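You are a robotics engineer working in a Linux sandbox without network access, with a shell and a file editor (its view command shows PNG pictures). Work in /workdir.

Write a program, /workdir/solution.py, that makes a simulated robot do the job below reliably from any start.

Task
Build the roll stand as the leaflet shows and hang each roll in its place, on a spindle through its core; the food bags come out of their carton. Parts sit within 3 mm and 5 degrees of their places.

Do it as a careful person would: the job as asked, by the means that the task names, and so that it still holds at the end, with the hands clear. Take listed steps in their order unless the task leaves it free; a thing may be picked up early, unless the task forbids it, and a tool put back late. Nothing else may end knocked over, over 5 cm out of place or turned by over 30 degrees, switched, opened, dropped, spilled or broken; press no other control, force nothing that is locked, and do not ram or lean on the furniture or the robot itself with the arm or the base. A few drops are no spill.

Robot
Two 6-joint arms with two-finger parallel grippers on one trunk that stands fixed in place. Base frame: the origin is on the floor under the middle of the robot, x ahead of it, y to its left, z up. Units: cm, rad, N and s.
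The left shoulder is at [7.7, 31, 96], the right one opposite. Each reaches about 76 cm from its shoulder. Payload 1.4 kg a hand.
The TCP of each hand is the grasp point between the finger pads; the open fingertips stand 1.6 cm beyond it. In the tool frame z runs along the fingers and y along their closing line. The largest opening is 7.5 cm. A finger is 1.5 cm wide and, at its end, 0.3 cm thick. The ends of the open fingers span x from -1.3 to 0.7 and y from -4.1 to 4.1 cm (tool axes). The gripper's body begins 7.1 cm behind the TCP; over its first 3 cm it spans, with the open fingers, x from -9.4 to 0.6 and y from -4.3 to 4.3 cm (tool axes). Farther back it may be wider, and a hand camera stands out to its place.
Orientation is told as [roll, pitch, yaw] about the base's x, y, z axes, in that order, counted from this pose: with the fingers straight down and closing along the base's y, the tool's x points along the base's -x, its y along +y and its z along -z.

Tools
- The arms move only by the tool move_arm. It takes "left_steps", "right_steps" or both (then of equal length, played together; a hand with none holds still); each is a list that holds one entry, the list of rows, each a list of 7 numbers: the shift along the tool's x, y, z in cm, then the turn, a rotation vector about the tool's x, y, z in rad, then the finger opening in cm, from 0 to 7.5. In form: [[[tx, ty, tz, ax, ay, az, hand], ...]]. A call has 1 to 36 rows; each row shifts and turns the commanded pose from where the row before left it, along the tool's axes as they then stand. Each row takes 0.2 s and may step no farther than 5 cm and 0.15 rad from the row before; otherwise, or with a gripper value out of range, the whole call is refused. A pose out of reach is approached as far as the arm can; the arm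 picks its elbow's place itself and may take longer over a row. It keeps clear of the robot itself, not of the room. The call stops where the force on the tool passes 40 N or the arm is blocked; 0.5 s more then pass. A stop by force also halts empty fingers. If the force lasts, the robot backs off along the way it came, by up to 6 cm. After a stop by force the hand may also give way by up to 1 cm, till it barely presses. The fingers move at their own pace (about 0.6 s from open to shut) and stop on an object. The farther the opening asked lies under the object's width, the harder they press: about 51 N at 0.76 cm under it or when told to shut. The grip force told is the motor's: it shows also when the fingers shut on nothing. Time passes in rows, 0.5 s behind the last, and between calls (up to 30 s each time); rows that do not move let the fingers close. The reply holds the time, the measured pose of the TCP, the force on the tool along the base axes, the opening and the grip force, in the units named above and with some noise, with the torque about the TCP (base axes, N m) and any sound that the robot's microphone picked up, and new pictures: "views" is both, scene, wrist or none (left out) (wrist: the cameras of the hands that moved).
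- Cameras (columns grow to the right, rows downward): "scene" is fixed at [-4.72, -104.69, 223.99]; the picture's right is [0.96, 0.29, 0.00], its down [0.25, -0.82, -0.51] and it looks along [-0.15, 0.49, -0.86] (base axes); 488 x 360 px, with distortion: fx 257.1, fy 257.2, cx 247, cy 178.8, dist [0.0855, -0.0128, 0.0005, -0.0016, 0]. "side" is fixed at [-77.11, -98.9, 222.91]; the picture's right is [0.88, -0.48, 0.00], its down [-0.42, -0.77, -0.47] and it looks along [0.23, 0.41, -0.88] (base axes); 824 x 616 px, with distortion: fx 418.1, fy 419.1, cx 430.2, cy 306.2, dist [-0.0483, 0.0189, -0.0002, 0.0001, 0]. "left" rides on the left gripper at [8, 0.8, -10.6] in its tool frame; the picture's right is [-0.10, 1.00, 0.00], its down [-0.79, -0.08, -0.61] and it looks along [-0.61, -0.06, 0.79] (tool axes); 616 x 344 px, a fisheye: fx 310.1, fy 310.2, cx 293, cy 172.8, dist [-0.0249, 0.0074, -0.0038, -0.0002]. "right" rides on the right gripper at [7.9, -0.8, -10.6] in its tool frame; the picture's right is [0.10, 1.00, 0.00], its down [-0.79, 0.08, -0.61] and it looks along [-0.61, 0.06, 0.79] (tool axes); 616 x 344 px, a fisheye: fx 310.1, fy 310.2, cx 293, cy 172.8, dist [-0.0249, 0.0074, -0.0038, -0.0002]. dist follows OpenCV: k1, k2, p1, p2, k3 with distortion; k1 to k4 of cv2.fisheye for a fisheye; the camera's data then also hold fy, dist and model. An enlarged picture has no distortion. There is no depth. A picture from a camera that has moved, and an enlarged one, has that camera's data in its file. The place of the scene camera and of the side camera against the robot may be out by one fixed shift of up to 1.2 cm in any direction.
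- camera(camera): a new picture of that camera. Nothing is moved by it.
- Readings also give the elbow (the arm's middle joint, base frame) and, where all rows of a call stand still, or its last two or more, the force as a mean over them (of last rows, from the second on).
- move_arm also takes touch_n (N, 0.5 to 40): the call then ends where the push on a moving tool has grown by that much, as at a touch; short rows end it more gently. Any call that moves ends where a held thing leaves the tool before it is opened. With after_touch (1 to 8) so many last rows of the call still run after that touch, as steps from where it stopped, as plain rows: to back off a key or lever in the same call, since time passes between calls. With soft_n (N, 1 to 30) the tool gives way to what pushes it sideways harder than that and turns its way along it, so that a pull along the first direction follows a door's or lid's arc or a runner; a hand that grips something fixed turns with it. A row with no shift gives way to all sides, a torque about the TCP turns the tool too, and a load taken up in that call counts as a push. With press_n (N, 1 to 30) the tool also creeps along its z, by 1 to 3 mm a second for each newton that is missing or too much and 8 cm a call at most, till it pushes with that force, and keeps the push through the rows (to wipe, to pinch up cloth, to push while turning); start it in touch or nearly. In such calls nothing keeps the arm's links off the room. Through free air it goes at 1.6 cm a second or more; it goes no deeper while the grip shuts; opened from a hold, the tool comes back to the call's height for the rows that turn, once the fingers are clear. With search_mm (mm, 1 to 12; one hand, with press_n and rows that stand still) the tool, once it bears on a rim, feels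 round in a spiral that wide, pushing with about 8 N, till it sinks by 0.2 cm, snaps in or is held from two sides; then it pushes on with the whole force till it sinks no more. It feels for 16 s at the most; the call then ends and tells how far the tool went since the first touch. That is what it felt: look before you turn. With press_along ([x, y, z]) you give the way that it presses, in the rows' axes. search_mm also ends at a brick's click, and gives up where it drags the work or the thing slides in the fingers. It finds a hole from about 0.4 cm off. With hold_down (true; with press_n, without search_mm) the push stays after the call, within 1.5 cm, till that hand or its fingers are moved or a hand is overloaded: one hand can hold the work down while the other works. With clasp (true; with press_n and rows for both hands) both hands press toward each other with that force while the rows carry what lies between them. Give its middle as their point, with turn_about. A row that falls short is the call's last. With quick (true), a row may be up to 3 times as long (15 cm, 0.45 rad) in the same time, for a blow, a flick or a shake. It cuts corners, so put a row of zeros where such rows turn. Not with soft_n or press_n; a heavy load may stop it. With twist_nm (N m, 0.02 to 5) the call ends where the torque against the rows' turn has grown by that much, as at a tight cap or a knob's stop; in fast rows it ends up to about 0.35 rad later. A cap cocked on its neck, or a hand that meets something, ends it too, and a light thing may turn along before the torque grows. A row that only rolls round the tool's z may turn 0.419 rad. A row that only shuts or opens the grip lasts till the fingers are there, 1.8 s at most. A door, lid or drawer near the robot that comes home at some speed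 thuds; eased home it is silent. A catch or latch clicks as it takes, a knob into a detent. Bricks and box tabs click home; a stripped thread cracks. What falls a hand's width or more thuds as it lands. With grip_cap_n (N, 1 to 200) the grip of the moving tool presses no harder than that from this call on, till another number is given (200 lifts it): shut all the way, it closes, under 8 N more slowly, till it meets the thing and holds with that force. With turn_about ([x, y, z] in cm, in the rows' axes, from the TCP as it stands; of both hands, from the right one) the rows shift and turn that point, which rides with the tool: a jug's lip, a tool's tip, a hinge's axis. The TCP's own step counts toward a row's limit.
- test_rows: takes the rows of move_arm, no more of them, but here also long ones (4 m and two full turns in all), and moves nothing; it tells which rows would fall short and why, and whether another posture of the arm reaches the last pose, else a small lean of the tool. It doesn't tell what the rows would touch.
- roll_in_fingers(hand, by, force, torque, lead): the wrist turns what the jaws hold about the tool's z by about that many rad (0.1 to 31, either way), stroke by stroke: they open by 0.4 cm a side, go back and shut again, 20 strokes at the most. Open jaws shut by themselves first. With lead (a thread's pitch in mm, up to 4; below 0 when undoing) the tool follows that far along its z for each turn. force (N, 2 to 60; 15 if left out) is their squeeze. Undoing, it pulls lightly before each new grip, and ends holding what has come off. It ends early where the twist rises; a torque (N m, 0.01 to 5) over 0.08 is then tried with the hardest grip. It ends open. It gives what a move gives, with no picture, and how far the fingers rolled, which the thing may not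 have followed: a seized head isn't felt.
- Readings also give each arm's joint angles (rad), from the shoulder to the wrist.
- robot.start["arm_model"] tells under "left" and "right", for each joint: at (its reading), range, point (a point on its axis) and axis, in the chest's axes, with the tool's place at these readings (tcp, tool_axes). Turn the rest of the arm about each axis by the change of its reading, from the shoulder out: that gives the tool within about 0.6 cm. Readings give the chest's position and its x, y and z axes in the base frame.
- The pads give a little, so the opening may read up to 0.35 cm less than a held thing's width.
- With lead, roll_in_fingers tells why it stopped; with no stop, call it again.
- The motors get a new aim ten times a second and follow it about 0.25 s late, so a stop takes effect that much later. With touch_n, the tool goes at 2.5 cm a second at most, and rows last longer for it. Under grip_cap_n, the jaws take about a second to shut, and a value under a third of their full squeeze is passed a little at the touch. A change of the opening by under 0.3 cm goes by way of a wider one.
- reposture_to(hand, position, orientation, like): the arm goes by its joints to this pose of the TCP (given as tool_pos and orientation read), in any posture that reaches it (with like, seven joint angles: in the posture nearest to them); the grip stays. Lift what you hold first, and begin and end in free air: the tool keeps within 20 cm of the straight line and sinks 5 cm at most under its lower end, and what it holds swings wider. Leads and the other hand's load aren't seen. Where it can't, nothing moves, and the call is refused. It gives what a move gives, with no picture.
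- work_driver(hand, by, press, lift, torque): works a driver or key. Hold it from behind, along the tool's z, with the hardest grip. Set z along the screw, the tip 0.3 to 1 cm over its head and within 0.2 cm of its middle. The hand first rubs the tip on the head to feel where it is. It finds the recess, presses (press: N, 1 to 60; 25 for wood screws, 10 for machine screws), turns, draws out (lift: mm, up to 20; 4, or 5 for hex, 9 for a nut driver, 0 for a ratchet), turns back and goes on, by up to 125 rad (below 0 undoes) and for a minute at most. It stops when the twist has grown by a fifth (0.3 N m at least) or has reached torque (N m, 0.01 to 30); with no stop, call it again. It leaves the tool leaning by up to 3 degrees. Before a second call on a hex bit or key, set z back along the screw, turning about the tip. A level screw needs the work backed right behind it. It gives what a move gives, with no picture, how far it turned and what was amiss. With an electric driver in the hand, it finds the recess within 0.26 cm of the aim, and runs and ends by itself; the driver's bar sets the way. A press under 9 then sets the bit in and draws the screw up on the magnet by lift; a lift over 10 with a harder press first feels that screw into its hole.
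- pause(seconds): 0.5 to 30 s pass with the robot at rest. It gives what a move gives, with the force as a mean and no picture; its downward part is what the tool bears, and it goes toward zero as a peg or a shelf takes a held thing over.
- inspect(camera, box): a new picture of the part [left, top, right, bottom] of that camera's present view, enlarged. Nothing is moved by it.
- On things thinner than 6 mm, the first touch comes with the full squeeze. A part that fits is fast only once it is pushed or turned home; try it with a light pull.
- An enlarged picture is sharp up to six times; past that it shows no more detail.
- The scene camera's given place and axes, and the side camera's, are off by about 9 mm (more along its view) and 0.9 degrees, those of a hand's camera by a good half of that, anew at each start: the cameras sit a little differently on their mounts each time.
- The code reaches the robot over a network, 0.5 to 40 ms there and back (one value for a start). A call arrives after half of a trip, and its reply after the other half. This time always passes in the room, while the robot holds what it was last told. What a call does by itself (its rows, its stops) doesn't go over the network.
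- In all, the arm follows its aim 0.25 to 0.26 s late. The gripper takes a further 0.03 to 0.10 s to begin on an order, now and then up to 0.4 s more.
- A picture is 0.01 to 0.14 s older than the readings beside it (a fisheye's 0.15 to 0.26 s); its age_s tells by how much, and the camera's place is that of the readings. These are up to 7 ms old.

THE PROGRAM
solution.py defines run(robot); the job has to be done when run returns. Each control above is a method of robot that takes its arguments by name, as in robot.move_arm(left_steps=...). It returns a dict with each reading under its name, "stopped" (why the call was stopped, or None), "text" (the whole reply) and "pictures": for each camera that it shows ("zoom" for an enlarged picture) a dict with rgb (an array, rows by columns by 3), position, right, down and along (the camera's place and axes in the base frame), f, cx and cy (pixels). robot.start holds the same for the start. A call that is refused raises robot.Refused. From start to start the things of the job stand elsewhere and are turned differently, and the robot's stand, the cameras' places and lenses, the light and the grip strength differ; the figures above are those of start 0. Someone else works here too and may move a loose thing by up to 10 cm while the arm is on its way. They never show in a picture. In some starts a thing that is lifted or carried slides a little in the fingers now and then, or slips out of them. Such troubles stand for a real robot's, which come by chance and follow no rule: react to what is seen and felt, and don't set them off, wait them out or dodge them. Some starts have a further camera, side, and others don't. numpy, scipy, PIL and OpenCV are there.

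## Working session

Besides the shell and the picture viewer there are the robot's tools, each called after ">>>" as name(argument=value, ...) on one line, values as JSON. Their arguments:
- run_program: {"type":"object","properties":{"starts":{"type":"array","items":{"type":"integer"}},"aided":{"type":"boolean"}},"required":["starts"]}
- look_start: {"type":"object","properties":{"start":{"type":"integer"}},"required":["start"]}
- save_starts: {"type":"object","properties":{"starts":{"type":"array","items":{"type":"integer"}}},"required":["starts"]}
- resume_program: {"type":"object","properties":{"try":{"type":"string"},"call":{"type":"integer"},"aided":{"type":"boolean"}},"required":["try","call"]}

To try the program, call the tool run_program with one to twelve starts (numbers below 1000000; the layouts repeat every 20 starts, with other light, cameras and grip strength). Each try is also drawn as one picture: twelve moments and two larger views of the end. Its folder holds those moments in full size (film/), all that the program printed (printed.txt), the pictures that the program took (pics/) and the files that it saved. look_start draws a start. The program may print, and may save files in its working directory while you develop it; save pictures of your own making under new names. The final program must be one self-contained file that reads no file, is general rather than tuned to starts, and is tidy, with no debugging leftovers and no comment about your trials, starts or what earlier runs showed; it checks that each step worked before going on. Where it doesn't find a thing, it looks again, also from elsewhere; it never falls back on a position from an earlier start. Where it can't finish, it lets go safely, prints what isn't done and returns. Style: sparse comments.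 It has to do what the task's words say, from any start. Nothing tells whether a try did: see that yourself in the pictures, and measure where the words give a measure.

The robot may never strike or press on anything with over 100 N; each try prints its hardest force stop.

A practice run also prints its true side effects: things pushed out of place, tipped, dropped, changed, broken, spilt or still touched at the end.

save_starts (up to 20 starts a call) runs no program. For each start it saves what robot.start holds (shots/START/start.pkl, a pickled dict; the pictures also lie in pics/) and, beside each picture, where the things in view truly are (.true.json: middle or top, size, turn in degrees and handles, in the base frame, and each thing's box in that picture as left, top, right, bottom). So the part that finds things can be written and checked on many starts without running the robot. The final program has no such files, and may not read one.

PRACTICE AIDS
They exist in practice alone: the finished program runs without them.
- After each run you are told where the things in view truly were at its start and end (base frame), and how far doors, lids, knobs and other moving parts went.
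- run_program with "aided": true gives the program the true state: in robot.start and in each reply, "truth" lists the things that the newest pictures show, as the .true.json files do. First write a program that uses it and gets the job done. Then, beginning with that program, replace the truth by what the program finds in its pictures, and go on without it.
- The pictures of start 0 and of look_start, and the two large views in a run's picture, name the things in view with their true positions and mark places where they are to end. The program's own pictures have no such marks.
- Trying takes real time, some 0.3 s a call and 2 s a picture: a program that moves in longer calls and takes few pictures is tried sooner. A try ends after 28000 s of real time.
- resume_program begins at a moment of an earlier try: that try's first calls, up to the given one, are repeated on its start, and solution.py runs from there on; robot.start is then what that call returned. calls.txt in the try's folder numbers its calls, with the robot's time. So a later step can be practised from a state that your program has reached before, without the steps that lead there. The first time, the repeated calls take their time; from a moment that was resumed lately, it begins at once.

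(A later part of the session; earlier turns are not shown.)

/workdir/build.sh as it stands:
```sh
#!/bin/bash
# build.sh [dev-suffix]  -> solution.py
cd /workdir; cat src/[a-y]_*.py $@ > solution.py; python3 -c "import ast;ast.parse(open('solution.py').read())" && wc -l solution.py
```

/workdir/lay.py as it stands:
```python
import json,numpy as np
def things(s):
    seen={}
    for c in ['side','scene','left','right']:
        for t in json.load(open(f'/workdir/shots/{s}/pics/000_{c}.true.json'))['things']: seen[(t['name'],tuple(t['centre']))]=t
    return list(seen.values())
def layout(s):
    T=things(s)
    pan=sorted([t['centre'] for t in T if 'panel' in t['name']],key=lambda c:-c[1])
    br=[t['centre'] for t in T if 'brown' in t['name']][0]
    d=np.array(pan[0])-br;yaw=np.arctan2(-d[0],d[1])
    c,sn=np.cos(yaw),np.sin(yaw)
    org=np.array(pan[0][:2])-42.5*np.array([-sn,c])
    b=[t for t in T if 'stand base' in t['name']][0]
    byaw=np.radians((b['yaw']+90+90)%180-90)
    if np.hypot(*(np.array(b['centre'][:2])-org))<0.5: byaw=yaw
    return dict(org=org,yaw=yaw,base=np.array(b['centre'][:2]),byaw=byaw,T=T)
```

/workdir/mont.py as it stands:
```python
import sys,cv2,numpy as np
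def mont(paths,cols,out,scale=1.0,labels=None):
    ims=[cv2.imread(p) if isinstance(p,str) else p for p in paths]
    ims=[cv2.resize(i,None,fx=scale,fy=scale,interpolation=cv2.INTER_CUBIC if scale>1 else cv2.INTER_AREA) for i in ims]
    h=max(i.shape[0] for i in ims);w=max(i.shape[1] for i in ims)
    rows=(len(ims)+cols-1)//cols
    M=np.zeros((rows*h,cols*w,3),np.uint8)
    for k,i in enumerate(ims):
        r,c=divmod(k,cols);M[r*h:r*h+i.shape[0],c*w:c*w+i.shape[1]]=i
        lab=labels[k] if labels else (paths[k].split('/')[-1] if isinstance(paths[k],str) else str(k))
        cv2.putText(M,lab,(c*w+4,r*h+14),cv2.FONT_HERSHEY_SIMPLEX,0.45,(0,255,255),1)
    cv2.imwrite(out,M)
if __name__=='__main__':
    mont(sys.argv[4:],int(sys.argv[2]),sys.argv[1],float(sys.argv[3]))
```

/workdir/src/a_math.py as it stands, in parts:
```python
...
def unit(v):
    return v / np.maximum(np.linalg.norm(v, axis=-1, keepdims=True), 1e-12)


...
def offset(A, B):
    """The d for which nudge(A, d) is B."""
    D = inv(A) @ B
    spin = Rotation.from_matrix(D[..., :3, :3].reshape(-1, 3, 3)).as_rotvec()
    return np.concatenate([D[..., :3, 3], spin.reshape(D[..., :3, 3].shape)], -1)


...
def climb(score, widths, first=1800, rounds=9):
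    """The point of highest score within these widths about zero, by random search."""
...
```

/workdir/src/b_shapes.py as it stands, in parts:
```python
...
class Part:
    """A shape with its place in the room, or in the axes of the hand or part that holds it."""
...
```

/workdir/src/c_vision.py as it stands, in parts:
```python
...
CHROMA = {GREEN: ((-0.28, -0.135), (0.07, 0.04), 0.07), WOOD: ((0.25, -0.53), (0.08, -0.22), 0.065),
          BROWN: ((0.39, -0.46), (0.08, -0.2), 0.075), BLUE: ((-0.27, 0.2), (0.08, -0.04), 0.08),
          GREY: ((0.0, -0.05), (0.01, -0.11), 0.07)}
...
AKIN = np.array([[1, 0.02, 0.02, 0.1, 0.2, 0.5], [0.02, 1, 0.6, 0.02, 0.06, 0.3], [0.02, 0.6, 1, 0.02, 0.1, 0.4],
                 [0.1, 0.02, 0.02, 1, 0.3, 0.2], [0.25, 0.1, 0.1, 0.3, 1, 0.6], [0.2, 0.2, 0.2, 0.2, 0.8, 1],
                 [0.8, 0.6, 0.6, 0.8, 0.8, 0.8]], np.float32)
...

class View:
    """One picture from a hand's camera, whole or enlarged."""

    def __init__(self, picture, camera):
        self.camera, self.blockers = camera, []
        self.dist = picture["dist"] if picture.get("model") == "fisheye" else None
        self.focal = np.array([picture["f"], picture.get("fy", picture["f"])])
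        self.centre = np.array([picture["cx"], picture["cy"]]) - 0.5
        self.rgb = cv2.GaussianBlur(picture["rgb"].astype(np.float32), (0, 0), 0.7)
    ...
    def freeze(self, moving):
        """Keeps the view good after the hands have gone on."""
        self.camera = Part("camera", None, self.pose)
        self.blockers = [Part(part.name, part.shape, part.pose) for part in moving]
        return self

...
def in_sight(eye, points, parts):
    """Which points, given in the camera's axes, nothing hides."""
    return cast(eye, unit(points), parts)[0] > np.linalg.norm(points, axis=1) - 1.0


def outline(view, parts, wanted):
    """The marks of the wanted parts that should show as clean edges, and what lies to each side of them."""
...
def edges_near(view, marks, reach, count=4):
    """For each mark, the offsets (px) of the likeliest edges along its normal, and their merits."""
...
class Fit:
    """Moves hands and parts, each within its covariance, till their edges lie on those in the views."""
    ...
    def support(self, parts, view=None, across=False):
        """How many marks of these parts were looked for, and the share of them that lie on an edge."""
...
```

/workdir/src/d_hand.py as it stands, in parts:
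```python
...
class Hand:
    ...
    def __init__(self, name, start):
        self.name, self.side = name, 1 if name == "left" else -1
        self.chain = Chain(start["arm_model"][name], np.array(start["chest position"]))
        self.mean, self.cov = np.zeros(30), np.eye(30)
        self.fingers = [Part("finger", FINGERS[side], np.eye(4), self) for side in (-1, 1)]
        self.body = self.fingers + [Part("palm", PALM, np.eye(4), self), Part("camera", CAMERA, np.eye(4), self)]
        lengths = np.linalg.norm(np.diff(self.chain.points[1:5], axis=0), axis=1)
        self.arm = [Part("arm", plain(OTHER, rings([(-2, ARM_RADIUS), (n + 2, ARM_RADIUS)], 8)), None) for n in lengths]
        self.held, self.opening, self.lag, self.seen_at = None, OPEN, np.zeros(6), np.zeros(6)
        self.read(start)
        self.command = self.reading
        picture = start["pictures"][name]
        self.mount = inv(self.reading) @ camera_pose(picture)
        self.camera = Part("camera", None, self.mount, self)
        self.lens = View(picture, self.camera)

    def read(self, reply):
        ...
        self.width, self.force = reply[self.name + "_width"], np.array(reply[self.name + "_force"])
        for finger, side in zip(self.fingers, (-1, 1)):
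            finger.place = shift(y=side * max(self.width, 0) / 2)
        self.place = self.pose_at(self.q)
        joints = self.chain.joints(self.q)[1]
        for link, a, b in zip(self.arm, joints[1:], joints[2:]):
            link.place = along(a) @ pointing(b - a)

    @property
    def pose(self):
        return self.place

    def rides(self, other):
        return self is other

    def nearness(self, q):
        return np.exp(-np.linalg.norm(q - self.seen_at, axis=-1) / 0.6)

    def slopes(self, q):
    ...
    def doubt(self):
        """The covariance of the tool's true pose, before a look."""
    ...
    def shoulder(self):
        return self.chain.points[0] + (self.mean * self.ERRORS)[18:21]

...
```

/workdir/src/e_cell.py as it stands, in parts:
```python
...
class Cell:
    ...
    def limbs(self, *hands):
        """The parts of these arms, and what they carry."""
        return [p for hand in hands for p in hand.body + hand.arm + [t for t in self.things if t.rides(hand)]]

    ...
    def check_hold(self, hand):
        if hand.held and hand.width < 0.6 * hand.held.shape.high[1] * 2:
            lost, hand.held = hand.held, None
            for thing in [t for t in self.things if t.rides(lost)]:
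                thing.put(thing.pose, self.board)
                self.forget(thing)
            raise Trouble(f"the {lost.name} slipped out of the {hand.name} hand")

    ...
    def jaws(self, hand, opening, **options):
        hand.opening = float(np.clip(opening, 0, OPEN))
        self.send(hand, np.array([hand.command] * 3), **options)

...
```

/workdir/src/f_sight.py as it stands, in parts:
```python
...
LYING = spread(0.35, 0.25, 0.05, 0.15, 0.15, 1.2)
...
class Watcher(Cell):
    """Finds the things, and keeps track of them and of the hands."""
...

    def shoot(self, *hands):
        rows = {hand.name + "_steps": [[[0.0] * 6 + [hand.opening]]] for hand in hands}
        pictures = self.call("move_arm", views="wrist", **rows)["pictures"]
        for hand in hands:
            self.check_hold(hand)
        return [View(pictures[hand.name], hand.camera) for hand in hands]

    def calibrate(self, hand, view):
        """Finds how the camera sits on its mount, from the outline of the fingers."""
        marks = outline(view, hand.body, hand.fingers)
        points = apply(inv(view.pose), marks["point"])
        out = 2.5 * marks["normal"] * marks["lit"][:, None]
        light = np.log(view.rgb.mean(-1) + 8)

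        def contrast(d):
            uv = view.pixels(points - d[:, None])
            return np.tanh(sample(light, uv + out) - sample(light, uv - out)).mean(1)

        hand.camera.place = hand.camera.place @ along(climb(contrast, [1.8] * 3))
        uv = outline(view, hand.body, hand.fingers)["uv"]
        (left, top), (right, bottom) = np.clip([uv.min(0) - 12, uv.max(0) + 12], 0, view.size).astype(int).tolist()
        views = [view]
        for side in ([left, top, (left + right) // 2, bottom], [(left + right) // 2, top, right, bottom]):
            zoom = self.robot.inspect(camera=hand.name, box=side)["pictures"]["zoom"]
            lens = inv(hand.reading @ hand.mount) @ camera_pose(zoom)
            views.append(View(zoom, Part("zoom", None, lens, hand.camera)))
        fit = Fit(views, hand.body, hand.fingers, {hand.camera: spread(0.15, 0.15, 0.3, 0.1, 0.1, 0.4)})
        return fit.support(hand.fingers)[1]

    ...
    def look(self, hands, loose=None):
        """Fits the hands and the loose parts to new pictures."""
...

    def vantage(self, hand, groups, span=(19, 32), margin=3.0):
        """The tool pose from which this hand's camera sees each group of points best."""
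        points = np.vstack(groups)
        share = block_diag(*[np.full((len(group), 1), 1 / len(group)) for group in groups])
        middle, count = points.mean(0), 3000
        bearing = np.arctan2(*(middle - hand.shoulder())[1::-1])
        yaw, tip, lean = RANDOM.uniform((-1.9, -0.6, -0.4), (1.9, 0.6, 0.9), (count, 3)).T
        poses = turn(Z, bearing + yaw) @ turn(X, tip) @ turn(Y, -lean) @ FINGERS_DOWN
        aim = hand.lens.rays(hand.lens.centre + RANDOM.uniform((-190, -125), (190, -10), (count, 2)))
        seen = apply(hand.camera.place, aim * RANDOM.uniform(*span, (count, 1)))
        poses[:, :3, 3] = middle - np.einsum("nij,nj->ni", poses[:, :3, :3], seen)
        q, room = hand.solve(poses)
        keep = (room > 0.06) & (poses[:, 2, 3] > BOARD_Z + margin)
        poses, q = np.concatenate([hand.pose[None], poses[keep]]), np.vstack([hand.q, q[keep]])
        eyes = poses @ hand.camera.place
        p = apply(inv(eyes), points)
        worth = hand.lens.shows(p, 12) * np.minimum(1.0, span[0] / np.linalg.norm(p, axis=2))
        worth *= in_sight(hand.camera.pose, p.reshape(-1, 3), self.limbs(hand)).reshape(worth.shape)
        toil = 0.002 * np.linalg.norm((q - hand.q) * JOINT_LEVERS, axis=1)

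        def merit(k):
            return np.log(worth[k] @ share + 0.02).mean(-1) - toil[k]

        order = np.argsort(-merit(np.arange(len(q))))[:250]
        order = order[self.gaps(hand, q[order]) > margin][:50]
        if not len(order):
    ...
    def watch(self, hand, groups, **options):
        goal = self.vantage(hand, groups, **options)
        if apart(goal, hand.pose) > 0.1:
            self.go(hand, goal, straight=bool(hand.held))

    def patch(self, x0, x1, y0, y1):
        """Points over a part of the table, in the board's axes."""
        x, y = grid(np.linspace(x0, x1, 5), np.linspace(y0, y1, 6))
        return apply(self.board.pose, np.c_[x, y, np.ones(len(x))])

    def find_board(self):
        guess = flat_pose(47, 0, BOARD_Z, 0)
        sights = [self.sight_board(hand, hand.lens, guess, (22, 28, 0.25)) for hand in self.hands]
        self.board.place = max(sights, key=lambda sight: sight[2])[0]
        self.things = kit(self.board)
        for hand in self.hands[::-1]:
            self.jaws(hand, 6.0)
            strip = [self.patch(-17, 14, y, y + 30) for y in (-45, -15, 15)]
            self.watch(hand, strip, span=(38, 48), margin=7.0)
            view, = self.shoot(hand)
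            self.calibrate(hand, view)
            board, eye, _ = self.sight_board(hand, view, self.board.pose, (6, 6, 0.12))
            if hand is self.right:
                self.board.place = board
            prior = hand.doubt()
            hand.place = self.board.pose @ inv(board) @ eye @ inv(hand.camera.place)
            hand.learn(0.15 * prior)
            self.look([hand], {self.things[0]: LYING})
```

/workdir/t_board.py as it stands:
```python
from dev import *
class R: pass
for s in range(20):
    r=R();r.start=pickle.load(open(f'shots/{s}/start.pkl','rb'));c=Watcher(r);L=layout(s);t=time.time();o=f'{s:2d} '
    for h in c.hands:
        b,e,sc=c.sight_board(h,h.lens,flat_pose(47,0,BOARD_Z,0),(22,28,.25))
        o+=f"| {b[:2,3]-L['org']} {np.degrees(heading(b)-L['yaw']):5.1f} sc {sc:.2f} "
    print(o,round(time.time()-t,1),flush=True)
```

```bash
cd /workdir && python3 - <<'E'
p='/workdir/src/c_vision.py';s=open(p).read()
a=s.index("class View:");b=s.index("    @property\n    def pose(self):\n        return self.camera.pose")
s=s[:a]+'''def chroma_of(rgb):
    return np.log((rgb[..., [0, 2]] + 4) / (rgb[..., 1:2] + 4))


def colour_odds(chroma, blur=0.0, sharpness=1.0):
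    odds = []
    for middle, streak, width in CHROMA.values():
        d, streak = chroma - np.float32(middle), np.float32(streak)
        d = d - np.clip(d @ streak / (streak @ streak), -1, 1)[..., None] * streak
        odds.append((1 + (d ** 2).sum(-1) / (4 * ((width / sharpness) ** 2 + blur))) ** -4)
    return np.stack(odds, -1)


def white_balance(picture):
    """The gains of R, G and B that bring the picture's colours nearest to the known ones."""
    rgb = cv2.blur(picture["rgb"].astype(np.float32), (3, 3))[::8, ::8].reshape(-1, 3)
    chroma = chroma_of(rgb[(rgb.max(1) > 50) & (rgb.max(1) < 250)])
    red, blue = climb(lambda d: np.log(colour_odds(chroma - d[:, None], 0, 1.6).sum(-1) + 0.01).sum(1), [0.4] * 2, 600, 3)
    return np.exp([-1.08 * red, 0, -1.08 * blue]).astype(np.float32)


class View:
    """One picture from a hand's camera, whole or enlarged."""

    def __init__(self, picture, camera, gains):
        self.camera, self.blockers = camera, []
        self.dist = picture["dist"] if picture.get("model") == "fisheye" else None
        self.focal = np.array([picture["f"], picture.get("fy", picture["f"])])
        self.centre = np.array([picture["cx"], picture["cy"]]) - 0.5
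        self.rgb = cv2.GaussianBlur(picture["rgb"] * gains, (0, 0), 0.7)
        self.size = np.array(self.rgb.shape[1::-1])
        odds = colour_odds(chroma_of(self.rgb), (2.0 / (self.rgb[..., 1] + 4)) ** 2)
        odds /= odds.sum(-1, keepdims=True)
        dark = np.clip((38 - self.rgb.max(-1, keepdims=True)) / 24, 0, 1)
        dark = dark * np.maximum(odds[..., GREY:], dark ** 2)
        self.colours = np.concatenate([odds * (1 - dark), dark], -1).astype(np.float32)
        self.akin = self.colours @ AKIN.T

'''+s[b:]
open(p,'w').write(s)
p='/workdir/src/d_hand.py';s=open(p).read()
s=s.replace("        self.lens = View(picture, self.camera)\n","        self.gains = white_balance(picture)\n        self.lens = View(picture, self.camera, self.gains)\n")
open(p,'w').write(s)
p='/workdir/src/f_sight.py';s=open(p).read()
s=s.replace('''    def shoot(self, *hands):''','''    def shoot(self, *hands, balance=False):''')
s=s.replace('''            self.check_hold(hand)
        return [View(pictures[hand.name], hand.camera) for hand in hands]''','''            self.check_hold(hand)
            hand.gains = white_balance(pictures[hand.name]) if balance else hand.gains
        return [View(pictures[hand.name], hand.camera, hand.gains) for hand in hands]''')
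s=s.replace('''Part("zoom", None, lens, hand.camera)))''','''Part("zoom", None, lens, hand.camera), hand.gains))''')
s=s.replace("view, = self.shoot(hand)\n","view, = self.shoot(hand, balance=True)\n")
open(p,'w').write(s)
E
python3 t_board.py | head -4
cat > z_dev.py <<'E'


# ================================================================ development only
import pickle, time, traceback, os
np.set_printoptions(precision=2, suppress=True, linewidth=200)
_T0 = time.time(); _LOG = open("log.txt", "w"); _N = dict(call=0, look=0, t=0.0); _TRUTH = {}
def log(*a):
    print(f"[c{_N['call']} t{_N['t']:.0f} r{time.time() - _T0:.0f}]", *a, file=_LOG, flush=True)
def _fmt(T):
    return f"{T[:3, 3]}{np.degrees(Rotation.from_matrix(T[:3, :3]).as_euler('xyz')).round(1)}"
def _d(d):
    return f"{d[:3]}{np.degrees(d[3:]).round(1)}"
class _Robot:
    def __init__(self, robot): self._r = robot; self.start = robot.start; self.Refused = robot.Refused
    def __getattr__(self, name):
        def f(**kw):
            r = getattr(self._r, name)(**kw); _N['call'] += 1; _N['t'] = r.get('t', _N['t'])
            if 'truth' in r:
                tr = r['truth']; _TRUTH['now'] = tr['things'] if isinstance(tr, dict) else tr
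            for k, p in r.get('pictures', {}).items(): _N['pic_' + k] = p
            odd = [l for l in r['text'].split('\n') if not l.startswith(('left_', 'right_', 't:', 'chest', 'left joints', 'right joints')) and l.strip()]
            if name == 'move_arm' and (r['stopped'] or (odd and not r.get('pictures'))): log('   reply', r['stopped'], odd)
            return r
        return f
def _overlay(view, parts, wanted):
    m = outline(view, parts, wanted); im = cv2.resize((255 * np.clip(view.rgb[..., ::-1] / 255, 0, 1) ** 0.7).astype(np.uint8), None, fx=1.5, fy=1.5, interpolation=cv2.INTER_CUBIC)
    if len(m['uv']):
        pl, me = edges_near(view, m, 4, 3); hit = ((np.abs(pl) < 1.3) & (me > 0.06)).any(1)
        for uv, h in zip(m['uv'], hit):
            cv2.circle(im, tuple(((uv + .5) * 24 - 8).astype(int)), 13, (0, 255, 0) if h else (0, 0, 255), -1, cv2.LINE_AA, 4)
    return im
class _Pick(pickle.Pickler):
    def persistent_id(self, o):
        if isinstance(o, _Robot): return 'robot'
        if isinstance(o, Shape):
            for k, v in _SHAPES.items():
                if v is o: return k
        if isinstance(o, type) and o.__name__ in globals() and globals()[o.__name__] is o and o.__module__ == Part.__module__: return 'class:' + o.__name__
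    def reducer_override(self, o):
        if isinstance(o, View): return _blank, (View,), {k: (v.astype(np.uint8) if k == 'rgb' else v) for k, v in {**o.__dict__, 'rgb': o.rgb.clip(0, 255).round()}.items() if k not in ('colours', 'akin')}
        return NotImplemented
_blank = object.__new__
_SHAPES = {**{k: v for k, v in globals().items() if isinstance(v, Shape)}, **{'roll:' + k: v for k, v in ROLLS.items()}, **{f'finger:{k}': v for k, v in FINGERS.items()}}
def dump(name, o):
    with open(name + '.pkl', 'wb') as f: _Pick(f).dump(o)
_fit_init = Fit.__init__
def _fit(self, views, parts, wanted, doubts, *a, **k):
    t = time.time(); _N['look'] += 1; n = _N['look']
    if KEEP: dump(f"fit{n:03d}", dict(views=views, parts=parts, wanted=wanted, doubts=doubts))
    _fit_init(self, views, parts, wanted, doubts, *a, **k)
    log(f" fit{n} {time.time() - t:.1f}s all", [(c, round(s, 2)) for c, s in (self.support(wanted, v) for v in views)])
    for m, o in zip(self.movers, self.origins):
        ps = [p for p in wanted if p.rides(m)] if isinstance(m, Part) else []
        sup = [(c, round(s, 2)) for c, s in (self.support(ps), self.support(ps, across=True))] if ps else ''
        log(f"    {m.name} moved {_d(offset(o, m.place))} sd {_d(np.sqrt(np.diag(self.doubt(m))))} {sup}")
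    cv2.imwrite(f"fit{n:03d}.jpg", np.vstack([cv2.resize(i, (924, i.shape[0] * 924 // i.shape[1])) for i in (_overlay(v, parts, wanted) for v in views)]), [cv2.IMWRITE_JPEG_QUALITY, 85])
Fit.__init__ = _fit
KEEP = True
def _trace(cls, *names):
    for name in names:
        def wrap_(f, name=name):
            def g(self, *a, **k):
                def show(x): return x.name if hasattr(x, 'name') else _fmt(x) if isinstance(x, np.ndarray) and x.shape == (4, 4) else f"{x:.2f}" if isinstance(x, float) else x if isinstance(x, (str, int, bool)) else '.'
                log(name, *map(show, a), {kk: show(v) for kk, v in k.items()} or '')
                try: r = f(self, *a, **k)
                except Trouble as e:
                    log('  !!', name, e); raise
                if name in ('settle', 'slide', 'go'):
                    h = a[0]; tg = [x for x in a[1:] if isinstance(x, np.ndarray)][-1]
                    log('    ->', r or '', 'off', _d(offset(tg, h.pose) @ block_diag(tg[:3, :3].T, tg[:3, :3].T)), 'F', h.force, 'w', h.width)
                elif name == 'jaws': log('    -> w', a[0].width)
                elif isinstance(r, (float, bool, str)): log('    ->', r)
                return r
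            return g
        if hasattr(cls, name): setattr(cls, name, wrap_(getattr(cls, name)))
E
cat > z_survey.py <<'E'
_trace(Watcher,'go','park','calibrate','find_board','watch')
def run(robot):
    c=Watcher(_Robot(robot));views=[]
    try:
        c.find_board()
        for h in c.hands: log(h.name,'mount',_d(offset(h.mount,h.camera.place)),'gains',h.gains)
        log('board',_fmt(c.board.pose))
        c.jaws(c.right,7.5);c.jaws(c.left,7.5)
        for h,reg in((c.right,(-20,14,-58,-14)),(c.right,(-20,14,-60,-36)),(c.right,(-17,17,-17,17)),(c.left,(-17,17,-17,17)),(c.left,(-15,15,16,45)),(c.left,(-15,20,40,57))):
            c.watch(h,[c.patch(*reg)],span=(28,38),margin=6.)
            f=c.look([h],{c.things[0]:LYING});views.append(f.views[0].freeze(c.limbs(*c.hands)))
            log('shoulders',c.left.shoulder(),c.right.shoulder())
        dump('survey',dict(cell=c,views=views))
    except Exception: log(traceback.format_exc());print(traceback.format_exc()[-600:])
E
./build.sh z_dev.py z_survey.py
```

```text
 0 | [4.44 2.04]   2.6 sc -0.99 | [-1.98  1.9 ]   3.9 sc -0.92  2.5
 1 | [-0.55  1.04]   0.8 sc -0.88 | [-0.05 -1.1 ]  -3.0 sc -0.87  2.6
 2 | [-0.17 -0.78]  -1.2 sc -0.88 | [-0.75 -0.15]  -0.3 sc -0.84  2.5
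 3 | [0.63 0.09]  -1.0 sc -0.95 | [-1.08  0.97]   0.6 sc -0.89  2.5
1233 solution.pyTraceback (most recent call last):
  File "/workdir/t_board.py", line 8, in <module>
    print(o,round(time.time()-t,1),flush=True)
    ~~~~~^^^^^^^^^^^^^^^^^^^^^^^^^^^^^^^^^^^^^
BrokenPipeError: [Errno 32] Broken pipe
Exception ignored on flushing sys.stdout:
BrokenPipeError: [Errno 32] Broken pipe
```

>>> run_program(starts=[0,2])

```text
start 0: the program ran to its end; ended at 53 s after 26 calls; force stops 0; side effects: none; picture: runs/011_start0/film.png
truly, at the start (base frame, cm): roll stand base middle [55.5, 0.2, 76.1], turned -90.0 degrees; slotted side panel middle [55.3, 42.7, 80.9], turned 0.0 degrees; notched tie rail middle [55.3, 35.1, 77.1], turned 0.0 degrees; slotted side panel middle [55.3, 38.9, 80.9], turned 0.0 degrees; notched tie rail middle [55.4, 31.3, 77.1], turned 0.0 degrees; roll spindle middle [55.4, 28.0, 76.5], turned 0.0 degrees; white food bag roll middle [50.2, -40.6, 77.0], turned 0.0 degrees; roll spindle middle [55.4, 24.7, 76.5], turned 0.0 degrees; blue cling film roll middle [55.7, -25.9, 76.5], turned 0.0 degrees; roll spindle middle [55.4, 21.4, 76.5], turned 0.0 degrees; brown baking paper roll middle [55.6, -18.6, 76.9], turned 0.0 degrees; roll spindle middle [55.4, 18.1, 76.5], turned 0.0 degrees; silver foil roll middle [55.7, -33.2, 76.5], turned 0.0 degrees; opened carton middle [56.0, -40.5, 78.3], turned -90.0 degrees
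truly, at the end (base frame, cm): roll stand base middle [55.5, 0.2, 76.1], turned -90.0 degrees; slotted side panel middle [55.3, 42.7, 80.9], turned 0.0 degrees; notched tie rail middle [55.3, 35.1, 77.1], turned 0.0 degrees; slotted side panel middle [55.3, 38.9, 80.9], turned 0.0 degrees; notched tie rail middle [55.4, 31.3, 77.1], turned 0.0 degrees; roll spindle middle [55.4, 28.0, 76.5], turned 0.0 degrees; white food bag roll middle [50.2, -40.6, 77.0], turned 0.0 degrees; roll spindle middle [55.4, 24.7, 76.5], turned 0.0 degrees; blue cling film roll middle [55.7, -25.9, 76.5], turned 0.0 degrees; roll spindle middle [55.4, 21.4, 76.5], turned 0.0 degrees; brown baking paper roll middle [55.6, -18.6, 76.9], turned 0.0 degrees; roll spindle middle [55.4, 18.1, 76.5], turned 0.0 degrees; silver foil roll middle [55.7, -33.2, 76.5], turned 0.0 degrees; green parts board middle [66.0, 0.2, 75.1], turned -90.0 degrees; opened carton middle [56.0, -40.5, 78.3], turned -90.0 degrees; roll stand leaflet middle [84.0, -21.7, 88.0], turned -90.0 degrees

start 2: the program ran to its end; ended at 54 s after 26 calls; force stops 0; side effects: none; picture: runs/011_start2/film.png
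truly, at the start (base frame, cm): roll stand base middle [46.5, -8.0, 76.1], turned -87.0 degrees; slotted side panel middle [44.1, 34.4, 80.9], turned 3.0 degrees; notched tie rail middle [44.5, 26.8, 77.1], turned 3.0 degrees; slotted side panel middle [44.3, 30.6, 80.9], turned 3.0 degrees; notched tie rail middle [44.7, 23.0, 77.1], turned 3.0 degrees; roll spindle middle [44.9, 19.7, 76.5], turned 3.0 degrees; white food bag roll middle [43.3, -49.0, 77.0], turned 3.0 degrees; roll spindle middle [44.6, 42.5, 74.1], turned 2.0 degrees; blue cling film roll middle [48.0, -34.1, 76.5], turned 3.0 degrees; roll spindle middle [45.3, 13.1, 76.5], turned 3.0 degrees; brown baking paper roll middle [47.6, -26.8, 76.9], turned 3.0 degrees; roll spindle middle [45.5, 9.8, 76.5], turned 3.0 degrees; silver foil roll middle [48.4, -41.4, 76.5], turned 3.0 degrees; opened carton middle [49.0, -48.6, 78.3], turned -87.0 degrees; green parts board middle [57.0, -7.4, 75.1], turned -87.0 degrees
truly, at the end (base frame, cm): roll stand base middle [46.5, -8.0, 76.1], turned -87.0 degrees; slotted side panel middle [44.1, 34.4, 80.9], turned 3.0 degrees; notched tie rail middle [44.5, 26.8, 77.1], turned 3.0 degrees; slotted side panel middle [44.3, 30.6, 80.9], turned 3.0 degrees; notched tie rail middle [44.7, 23.0, 77.1], turned 3.0 degrees; roll spindle middle [44.9, 19.7, 76.5], turned 3.0 degrees; white food bag roll middle [43.3, -49.0, 77.0], turned 3.0 degrees; roll spindle middle [44.6, 42.5, 74.1], turned 2.0 degrees; blue cling film roll middle [48.0, -34.1, 76.5], turned 3.0 degrees; roll spindle middle [45.3, 13.1, 76.5], turned 3.0 degrees; brown baking paper roll middle [47.6, -26.8, 76.9], turned 3.0 degrees; roll spindle middle [45.5, 9.8, 76.5], turned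 3.0 degrees; silver foil roll middle [48.4, -41.4, 76.5], turned 3.0 degrees; opened carton middle [49.0, -48.6, 78.3], turned -87.0 degrees; roll stand leaflet middle [76.1, -28.4, 88.0], turned -87.0 degrees; green parts board middle [57.0, -7.4, 75.1], turned -87.0 degrees
```

```bash
cd /workdir && cat runs/011_start0/log.txt | cut -c1-220; grep -v "watch\|go \|->" runs/011_start2/log.txt | cut -c1-200 | tail -28; ls runs/011_start0; cd runs/011_start2; python3 ../../mont.py ../../v/a.png 2 0.8 fit002.jpg fit004.jpg fit005.jpg fit006.jpg fit009.jpg fit010.jpg
```

```text
[c0 t0 r2] find_board 
[c1 t5 r6] watch right . {'span': '.', 'margin': '7.00'}
[c1 t5 r6] go right [30.11 -1.99 91.02][-174.3   32.9  174.1] {'straight': False}
[c2 t8 r7]     ->  off [-0.11 -0.03 -0.  ][-0.   0.2  0.1] F [1.8 5.6 1. ] w 5.98
[c3 t8 r9] calibrate right . 
[c5 t8 r12]  fit1 0.1s all [(137, 0.96), (86, 0.91), (85, 0.95)]
[c5 t8 r12]     camera moved [ 0.01  0.07 -0.12][0.  0.  0.5] sd [0.03 0.02 0.04][0.1 0.1 0.2] 
[c5 t8 r12]     -> 0.9415584415584416
[c6 t11 r15]  fit2 0.6s all [(1143, 0.81)]
[c6 t11 r15]     right moved [ 0.1   0.4  -0.26][ 0.7 -0.3  0. ] sd [0.03 0.06 0.03][0.1 0.1 0. ] 
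[c6 t11 r15]     base moved [0.01 0.03 0.02][-0.  -0.1 -0.1] sd [0.06 0.04 0.03][0.1 0.1 0.2] [(356, 0.79), (120, 0.61)]
[c7 t14 r16] watch left . {'span': '.', 'margin': '7.00'}
[c7 t14 r16] go left [ 39.11  23.32 100.23][-171.2    3.6  179.7] {'straight': False}
[c8 t17 r18]     ->  off [ 0.01  0.05 -0.06][ 0.  -0.3  0.1] F [-3.2  0.2 -1.2] w 6.0
[c9 t17 r20] calibrate left . 
[c11 t17 r23]  fit3 0.1s all [(124, 0.95), (87, 0.91), (86, 0.81)]
[c11 t17 r23]     camera moved [ 0.04  0.13 -0.39][ 0.  -0.  -0.2] sd [0.03 0.03 0.04][0.1 0.1 0.2] 
[c11 t17 r23]     -> 0.898989898989899
[c12 t21 r26]  fit4 0.6s all [(1219, 0.88)]
[c12 t21 r26]     left moved [0.66 0.17 0.34][ 0.2 -1.3  0.4] sd [0.06 0.03 0.05][0.1 0.1 0. ] 
[c12 t21 r26]     base moved [ 0.2  -0.06 -0.02][-0.1  0.1  0.1] sd [0.05 0.04 0.04][0.1 0.1 0.2] [(260, 0.89), (74, 0.79)]
[c12 t21 r27] left mount [ 0.1  -0.43 -0.27][ 0.  -0.  -0.2] gains [1.15 1.   0.89]
[c12 t21 r27] right mount [ 0.47 -0.    0.28][0.  0.  0.5] gains [1.04 1.   0.96]
[c12 t21 r27] board [55.46  2.57 74.7 ][0.  0.  2.2]
[c14 t24 r28] watch right . {'span': '.', 'margin': '6.00'}
[c14 t24 r28] go right [ 32.37 -32.91  89.91][-149.8   39.   167.5] {'straight': False}
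[c15 t28 r29]     ->  off [ 0.01 -0.03 -0.09][-0.1 -0.4 -0.1] F [3.2 3.9 0.8] w 7.5
[c16 t28 r31]  fit5 0.2s all [(389, 0.7)]
[c16 t28 r31]     right moved [-0.64  0.94 -0.12][-1.4 -0.7  0.2] sd [0.05 0.06 0.06][0.1 0.1 0.1] 
[c16 t28 r31]     base moved [-0.03  0.03 -0.  ][ 0. -0.  0.] sd [0.24 0.08 0.05][0.1 0.1 0.4] [(82, 0.93), (18, 1.0)]
[c16 t28 r31] shoulders [ 6.46 31.76 92.07] [  7.63 -29.72  91.97]
[c16 t28 r31] watch right . {'span': '.', 'margin': '6.00'}
[c16 t28 r31] go right [ 51.09 -59.62  83.39][-163.9   36.1 -107.7] {'straight': False}
[c17 t34 r33]     ->  off [-0.05 -0.2   0.1 ][ 0.1 -0.  -0.1] F [-8.5 10.1  0.4] w 7.5
[c18 t34 r36]  fit6 0.6s all [(279, 0.85)]
[c18 t34 r36]     right moved [ 0.46 -0.68 -0.97][ 0.8  0.7 -1. ] sd [0.06 0.11 0.1 ][0.1 0.1 0.1] 
[c18 t34 r36]     base moved [-0.16 -0.08 -0.02][-0.   0.  -0.1] sd [0.18 0.23 0.05][0.1 0.1 0.7] [(26, 0.95), (13, 1.0)]
[c18 t34 r36] shoulders [ 6.46 31.76 92.07] [  7.83 -29.86  91.9 ]
[c18 t34 r36] watch right . {'span': '.', 'margin': '6.00'}
[c18 t34 r37] go right [ 56.19 -12.24  90.05][-161.3   26.   -93.8] {'straight': False}
[c19 t40 r39]     ->  off [-0.15  0.   -0.07][-0.3  0.2  0.4] F [ 4.7  1.2 -2. ] w 7.5
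[c20 t41 r40]  fit7 0.5s all [(755, 0.9)]
[c20 t41 r40]     right moved [ 0.34  0.17 -0.1 ][-0.1  0.2  0.2] sd [0.04 0.07 0.05][0.1 0.1 0.1] 
[c20 t41 r40]     base moved [-0.06  0.02  0.07][ 0.3 -0.   0. ] sd [0.05 0.05 0.04][0.1 0.1 0.1] [(459, 0.91), (91, 1.0)]
[c20 t41 r41] shoulders [ 6.46 31.76 92.07] [  8.   -30.01  92.07]
[c20 t41 r41] watch left . {'span': '.', 'margin': '6.00'}
[c20 t41 r41] go left [55.13 15.07 86.9 ][168.4  19.2 118.8] {'straight': False}
[c21 t45 r42]     ->  off [-0.08 -0.08  0.16][-0.   0.4  0.2] F [ 5.1 -1.5  0.2] w 7.5
[c22 t45 r44]  fit8 0.3s all [(616, 0.9)]
[c22 t45 r44]     left moved [ 0.63  0.57 -0.08][-0.2  1.   0.3] sd [0.04 0.06 0.03][0.1 0.1 0.1] 
[c22 t45 r44]     base moved [-0.01  0.07  0.03][-0.2  0.   0.2] sd [0.05 0.04 0.04][0.1 0.1 0.1] [(461, 0.86), (94, 0.96)]
[c22 t45 r44] shoulders [ 6.66 31.17 92.05] [  8.   -30.01  92.07]
[c22 t45 r44] watch left . {'span': '.', 'margin': '6.00'}
[c22 t45 r44] go left [49.04 41.35 91.99][159.1   4.7 145.6] {'straight': False}
[c23 t49 r46]     ->  off [ 0.01 -0.07 -0.12][-0.1  0.3 -0.4] F [3.8 0.1 0.7] w 7.5
[c24 t50 r47]  fit9 0.4s all [(934, 0.98)]
[c24 t50 r47]     left moved [-0.32 -0.36 -0.11][ 0.4 -0.6  0.3] sd [0.03 0.02 0.03][0.1 0.1 0.1] 
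[c24 t50 r47]     base moved [ 0.11  0.08 -0.01][ 0.  -0.  -0.1] sd [0.07 0.09 0.05][0.1 0.1 0.3] [(154, 1.0), (26, 1.0)]
[c24 t50 r47] shoulders [ 7.16 31.03 91.59] [  8.   -30.01  92.07]
[c24 t50 r47] watch left . {'span': '.', 'margin': '6.00'}
[c24 t50 r48] go left [50.2  52.4  91.78][144.9 -11.2 138.3] {'straight': False}
[c25 t52 r49]     ->  off [ 0.03 -0.03  0.  ][-0.1 -0.   0.2] F [-6.6 -1.1 -1.1] w 7.5
[c26 t53 r50]  fit10 0.3s all [(367, 0.95)]
[c26 t53 r50]     left moved [ 0.01  0.11 -0.13][0.  0.1 0.1] sd [0.04 0.04 0.05][0.1 0.1 0.1] 
[c26 t53 r50]     base moved [-0.  0. -0.][-0. -0. -0.] sd [0.35 0.25 0.05][0.2 0.2 1.2] [(0, 0.0), (0, 0.0)]
[c26 t53 r50] shoulders [ 7.2  30.98 91.63] [  8.   -30.01  92.07]
[c12 t22 r27]     base moved [ 0.09 -0.09  0.  ][-0.1  0.   0.1] sd [0.04 0.04 0.04][0.1 0.1 0.1] [(331, 0.96), (81, 0.98)]
[c12 t22 r27] left mount [ 0.16 -0.01 -0.21][0.  0.  0.2] gains [0.77 1.   1.11]
[c12 t22 r27] right mount [0.08 0.16 0.81][ 0.  -0.   0.2] gains [0.97 1.   0.96]
[c12 t22 r27] board [46.76 -7.97 74.7 ][0.  0.  3.2]
[c16 t29 r32]  fit5 0.1s all [(400, 0.71)]
[c16 t29 r32]     right moved [ 0.25  0.49 -0.23][-0.6  0.1  0. ] sd [0.03 0.03 0.04][0.1 0.1 0.1] 
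[c16 t29 r32]     base moved [-0.22  0.04 -0.02][ 0.1  0.  -0.3] sd [0.27 0.04 0.05][0.1 0.1 0.3] [(41, 0.96), (5, 1.0)]
[c16 t29 r32] shoulders [ 5.69 30.22 91.96] [  6.72 -29.78  91.84]
[c18 t33 r35]  fit6 0.1s all [(137, 0.83)]
[c18 t33 r35]     right moved [-0.52  0.17 -0.53][-0.9 -0.6 -0.5] sd [0.08 0.04 0.09][0.2 0.3 0.1] 
[c18 t33 r35]     base moved [0. 0. 0.][0. 0. 0.] sd [0.35 0.25 0.05][0.2 0.2 1.2] [(0, 0.0), (0, 0.0)]
[c18 t33 r35] shoulders [ 5.69 30.22 91.96] [  6.72 -29.96  91.7 ]
[c20 t40 r39]  fit7 0.5s all [(736, 0.89)]
[c20 t40 r39]     right moved [ 0.33 -0.3  -0.16][ 0.1 -0.1  0.1] sd [0.04 0.06 0.07][0.1 0.1 0.1] 
[c20 t40 r39]     base moved [ 0.12 -0.08  0.04][ 0.2 -0.   0.3] sd [0.05 0.05 0.04][0.1 0.1 0.2] [(410, 0.96), (81, 0.99)]
[c20 t40 r39] shoulders [ 5.69 30.22 91.96] [  6.77 -30.02  91.82]
[c22 t46 r44]  fit8 0.3s all [(591, 0.9)]
[c22 t46 r44]     left moved [ 0.27 -0.02  0.05][ 0.1  0.7 -0.1] sd [0.04 0.1  0.05][0.2 0.1 0.1] 
[c22 t46 r44]     base moved [-0.01  0.19  0.05][-0.1 -0.   0. ] sd [0.06 0.05 0.04][0.1 0.1 0.2] [(406, 0.9), (71, 0.92)]
[c22 t46 r44] shoulders [ 5.61 30.14 92.01] [  6.77 -30.02  91.82]
[c24 t50 r47]  fit9 0.4s all [(905, 0.9)]
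[c24 t50 r47]     left moved [-0.41 -0.   -0.05][-0.8 -0.6 -0.1] sd [0.02 0.03 0.04][0.1 0.1 0. ] 
[c24 t50 r47]     base moved [ 0.    0.05 -0.  ][-0.  0.  0.] sd [0.35 0.09 0.05][0.1 0.1 0.6] [(27, 1.0), (0, 0.0)]
[c24 t50 r47] shoulders [ 5.77 30.21 91.7 ] [  6.77 -30.02  91.82]
[c26 t54 r50]  fit10 0.3s all [(326, 0.94)]
[c26 t54 r50]     left moved [-0.02  0.2  -0.12][-0.2 -0.1 -0. ] sd [0.03 0.04 0.04][0.1 0.1 0.1] 
[c26 t54 r50]     base moved [-0.  0. -0.][-0. -0.  0.] sd [0.35 0.25 0.05][0.2 0.2 1.2] [(0, 0.0), (0, 0.0)]
[c26 t54 r50] shoulders [ 5.83 30.33 91.72] [  6.77 -30.02  91.82]
calls.txt
film
film.png
fit001.jpg
fit001.pkl
fit002.jpg
fit002.pkl
fit003.jpg
fit003.pkl
fit004.jpg
fit004.pkl
fit005.jpg
fit005.pkl
fit006.jpg
fit006.pkl
fit007.jpg
fit007.pkl
fit008.jpg
fit008.pkl
fit009.jpg
fit009.pkl
fit010.jpg
fit010.pkl
log.txt
pics
printed.txt
solution.py
survey.pkl
```

View /workdir/v/a.png

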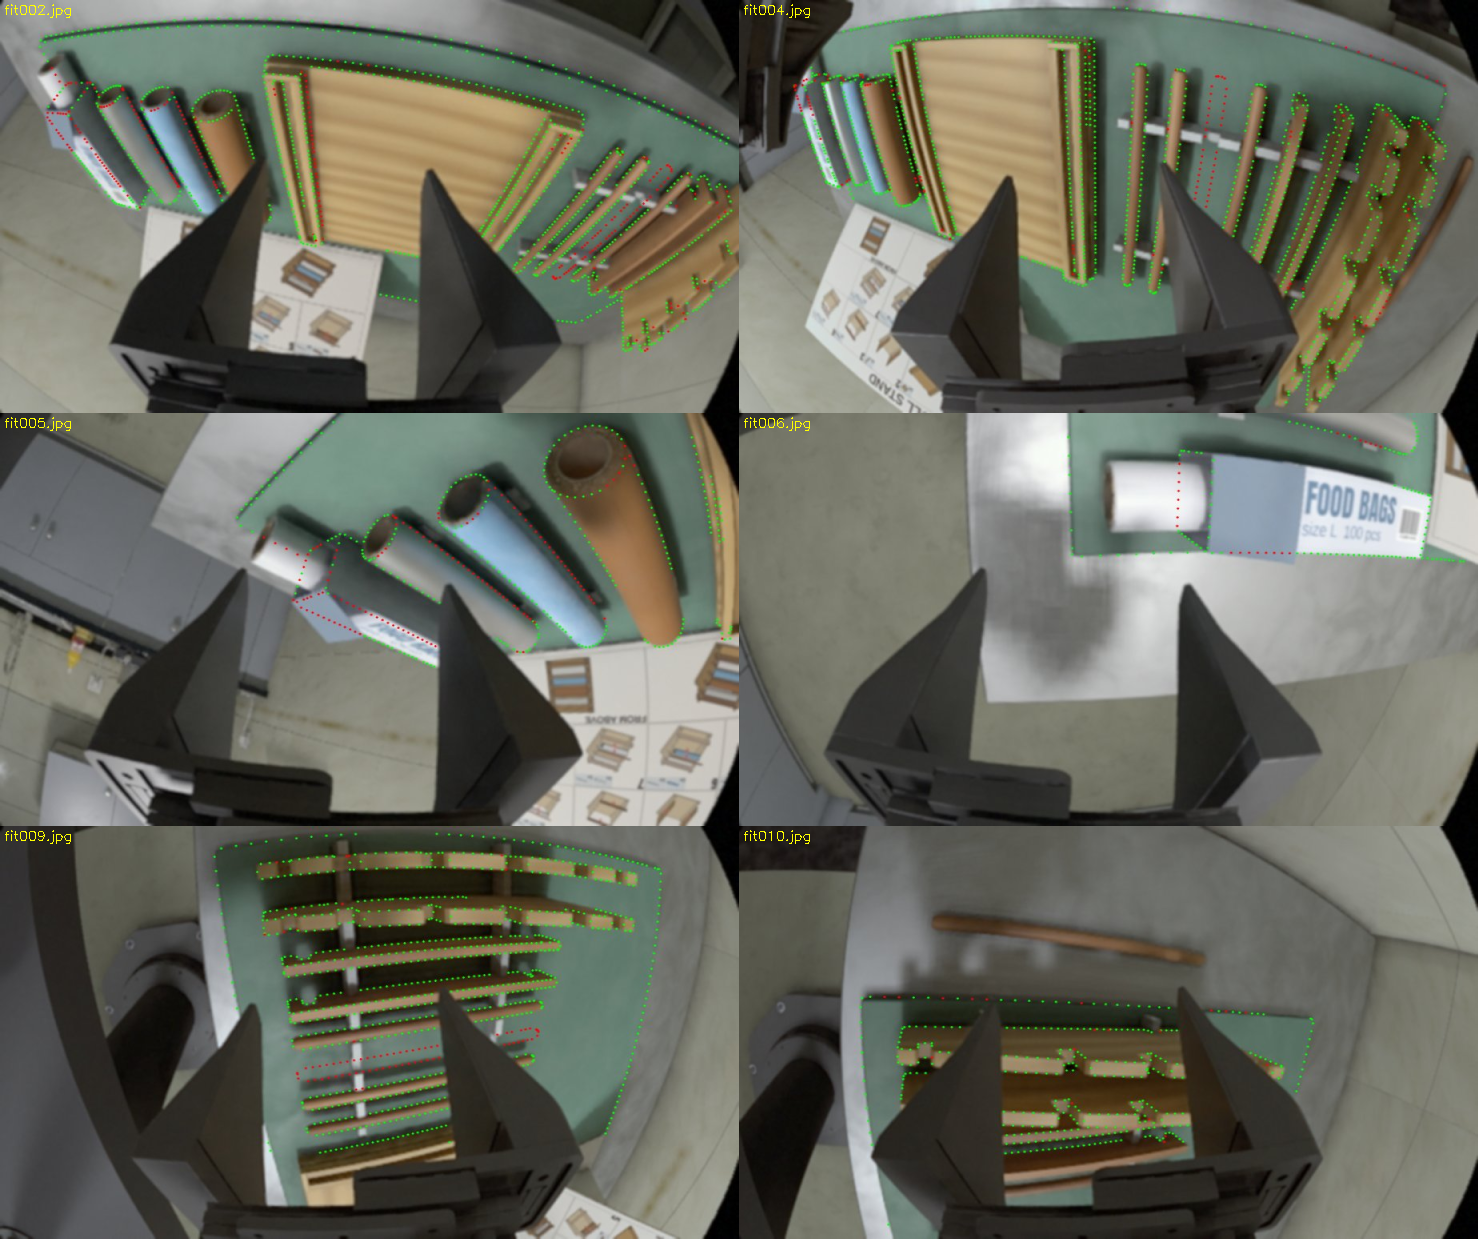

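```bash
cd /workdir && python3 - <<'E'
p='/workdir/src/f_sight.py';s=open(p).read()
s=s.replace("def vantage(self, hand, groups, span=(19, 32), margin=3.0):","def vantage(self, hand, groups, span=(19, 32), margin=3.0, steep=0.5):")
s=s.replace('''        worth *= in_sight(hand.camera.pose''','''        worth *= np.clip(unit(eyes[:, None, :3, 3] - points)[..., 2] / steep, 0, 1) ** 3
        worth *= in_sight(hand.camera.pose''')
s=s.replace("span=(38, 48), margin=7.0)","span=(38, 48), margin=7.0, steep=0.7)")
open(p,'w').write(s)
E
cat > z_survey.py <<'E'
_trace(Watcher,'go','park','calibrate','find_board','watch')
def run(robot):
    c=Watcher(_Robot(robot));views=[]
    try:
        c.find_board()
        c.jaws(c.right,7.5);c.jaws(c.left,7.5)
        for h,reg in((c.right,(-17,17,-17,17)),(c.right,(-20,16,-42,-14)),(c.right,(-22,14,-58,-34)),(c.left,(-17,17,-17,17)),(c.left,(-15,15,16,45)),(c.left,(-15,20,40,57))):
            c.watch(h,[c.patch(*reg)],span=(30,42),margin=6.,steep=.9)
            f=c.look([h],{c.things[0]:LYING});views.append(f.views[0].freeze(c.limbs(*c.hands)))
        dump('survey',dict(cell=c,views=views))
    except Exception: log(traceback.format_exc());print(traceback.format_exc()[-600:])
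E
./build.sh z_dev.py z_survey.py
cat >> dev.py <<'E'
_SH={**{k:v for k,v in list(globals().items()) if isinstance(v,Shape)},**{'roll:'+k:v for k,v in ROLLS.items()},**{f'finger:{k}':v for k,v in FINGERS.items()}}
class _Un(pickle.Unpickler):
    def persistent_load(s,k): return None if k=='robot' else globals()[k[6:]] if k.startswith('class:') else _SH.get(k)
def revive(v):
    rgb=v.rgb;cam,bl=v.camera,v.blockers;pic=dict(rgb=rgb,f=v.focal[0],fy=v.focal[1],cx=v.centre[0]+.5,cy=v.centre[1]+.5)
    if v.dist is not None: pic.update(dist=v.dist,model='fisheye')
    G=cv2.GaussianBlur;cv2.GaussianBlur=lambda a,*k:a
    try: v.__init__(pic,cam,np.ones(3,np.float32))
    finally: cv2.GaussianBlur=G
    v.blockers=bl
def load(p):
    d=_Un(open(p,'rb')).load()
    for v in d.get('views',[]): revive(v)
    return d
E
```

```text
1231 solution.py
```

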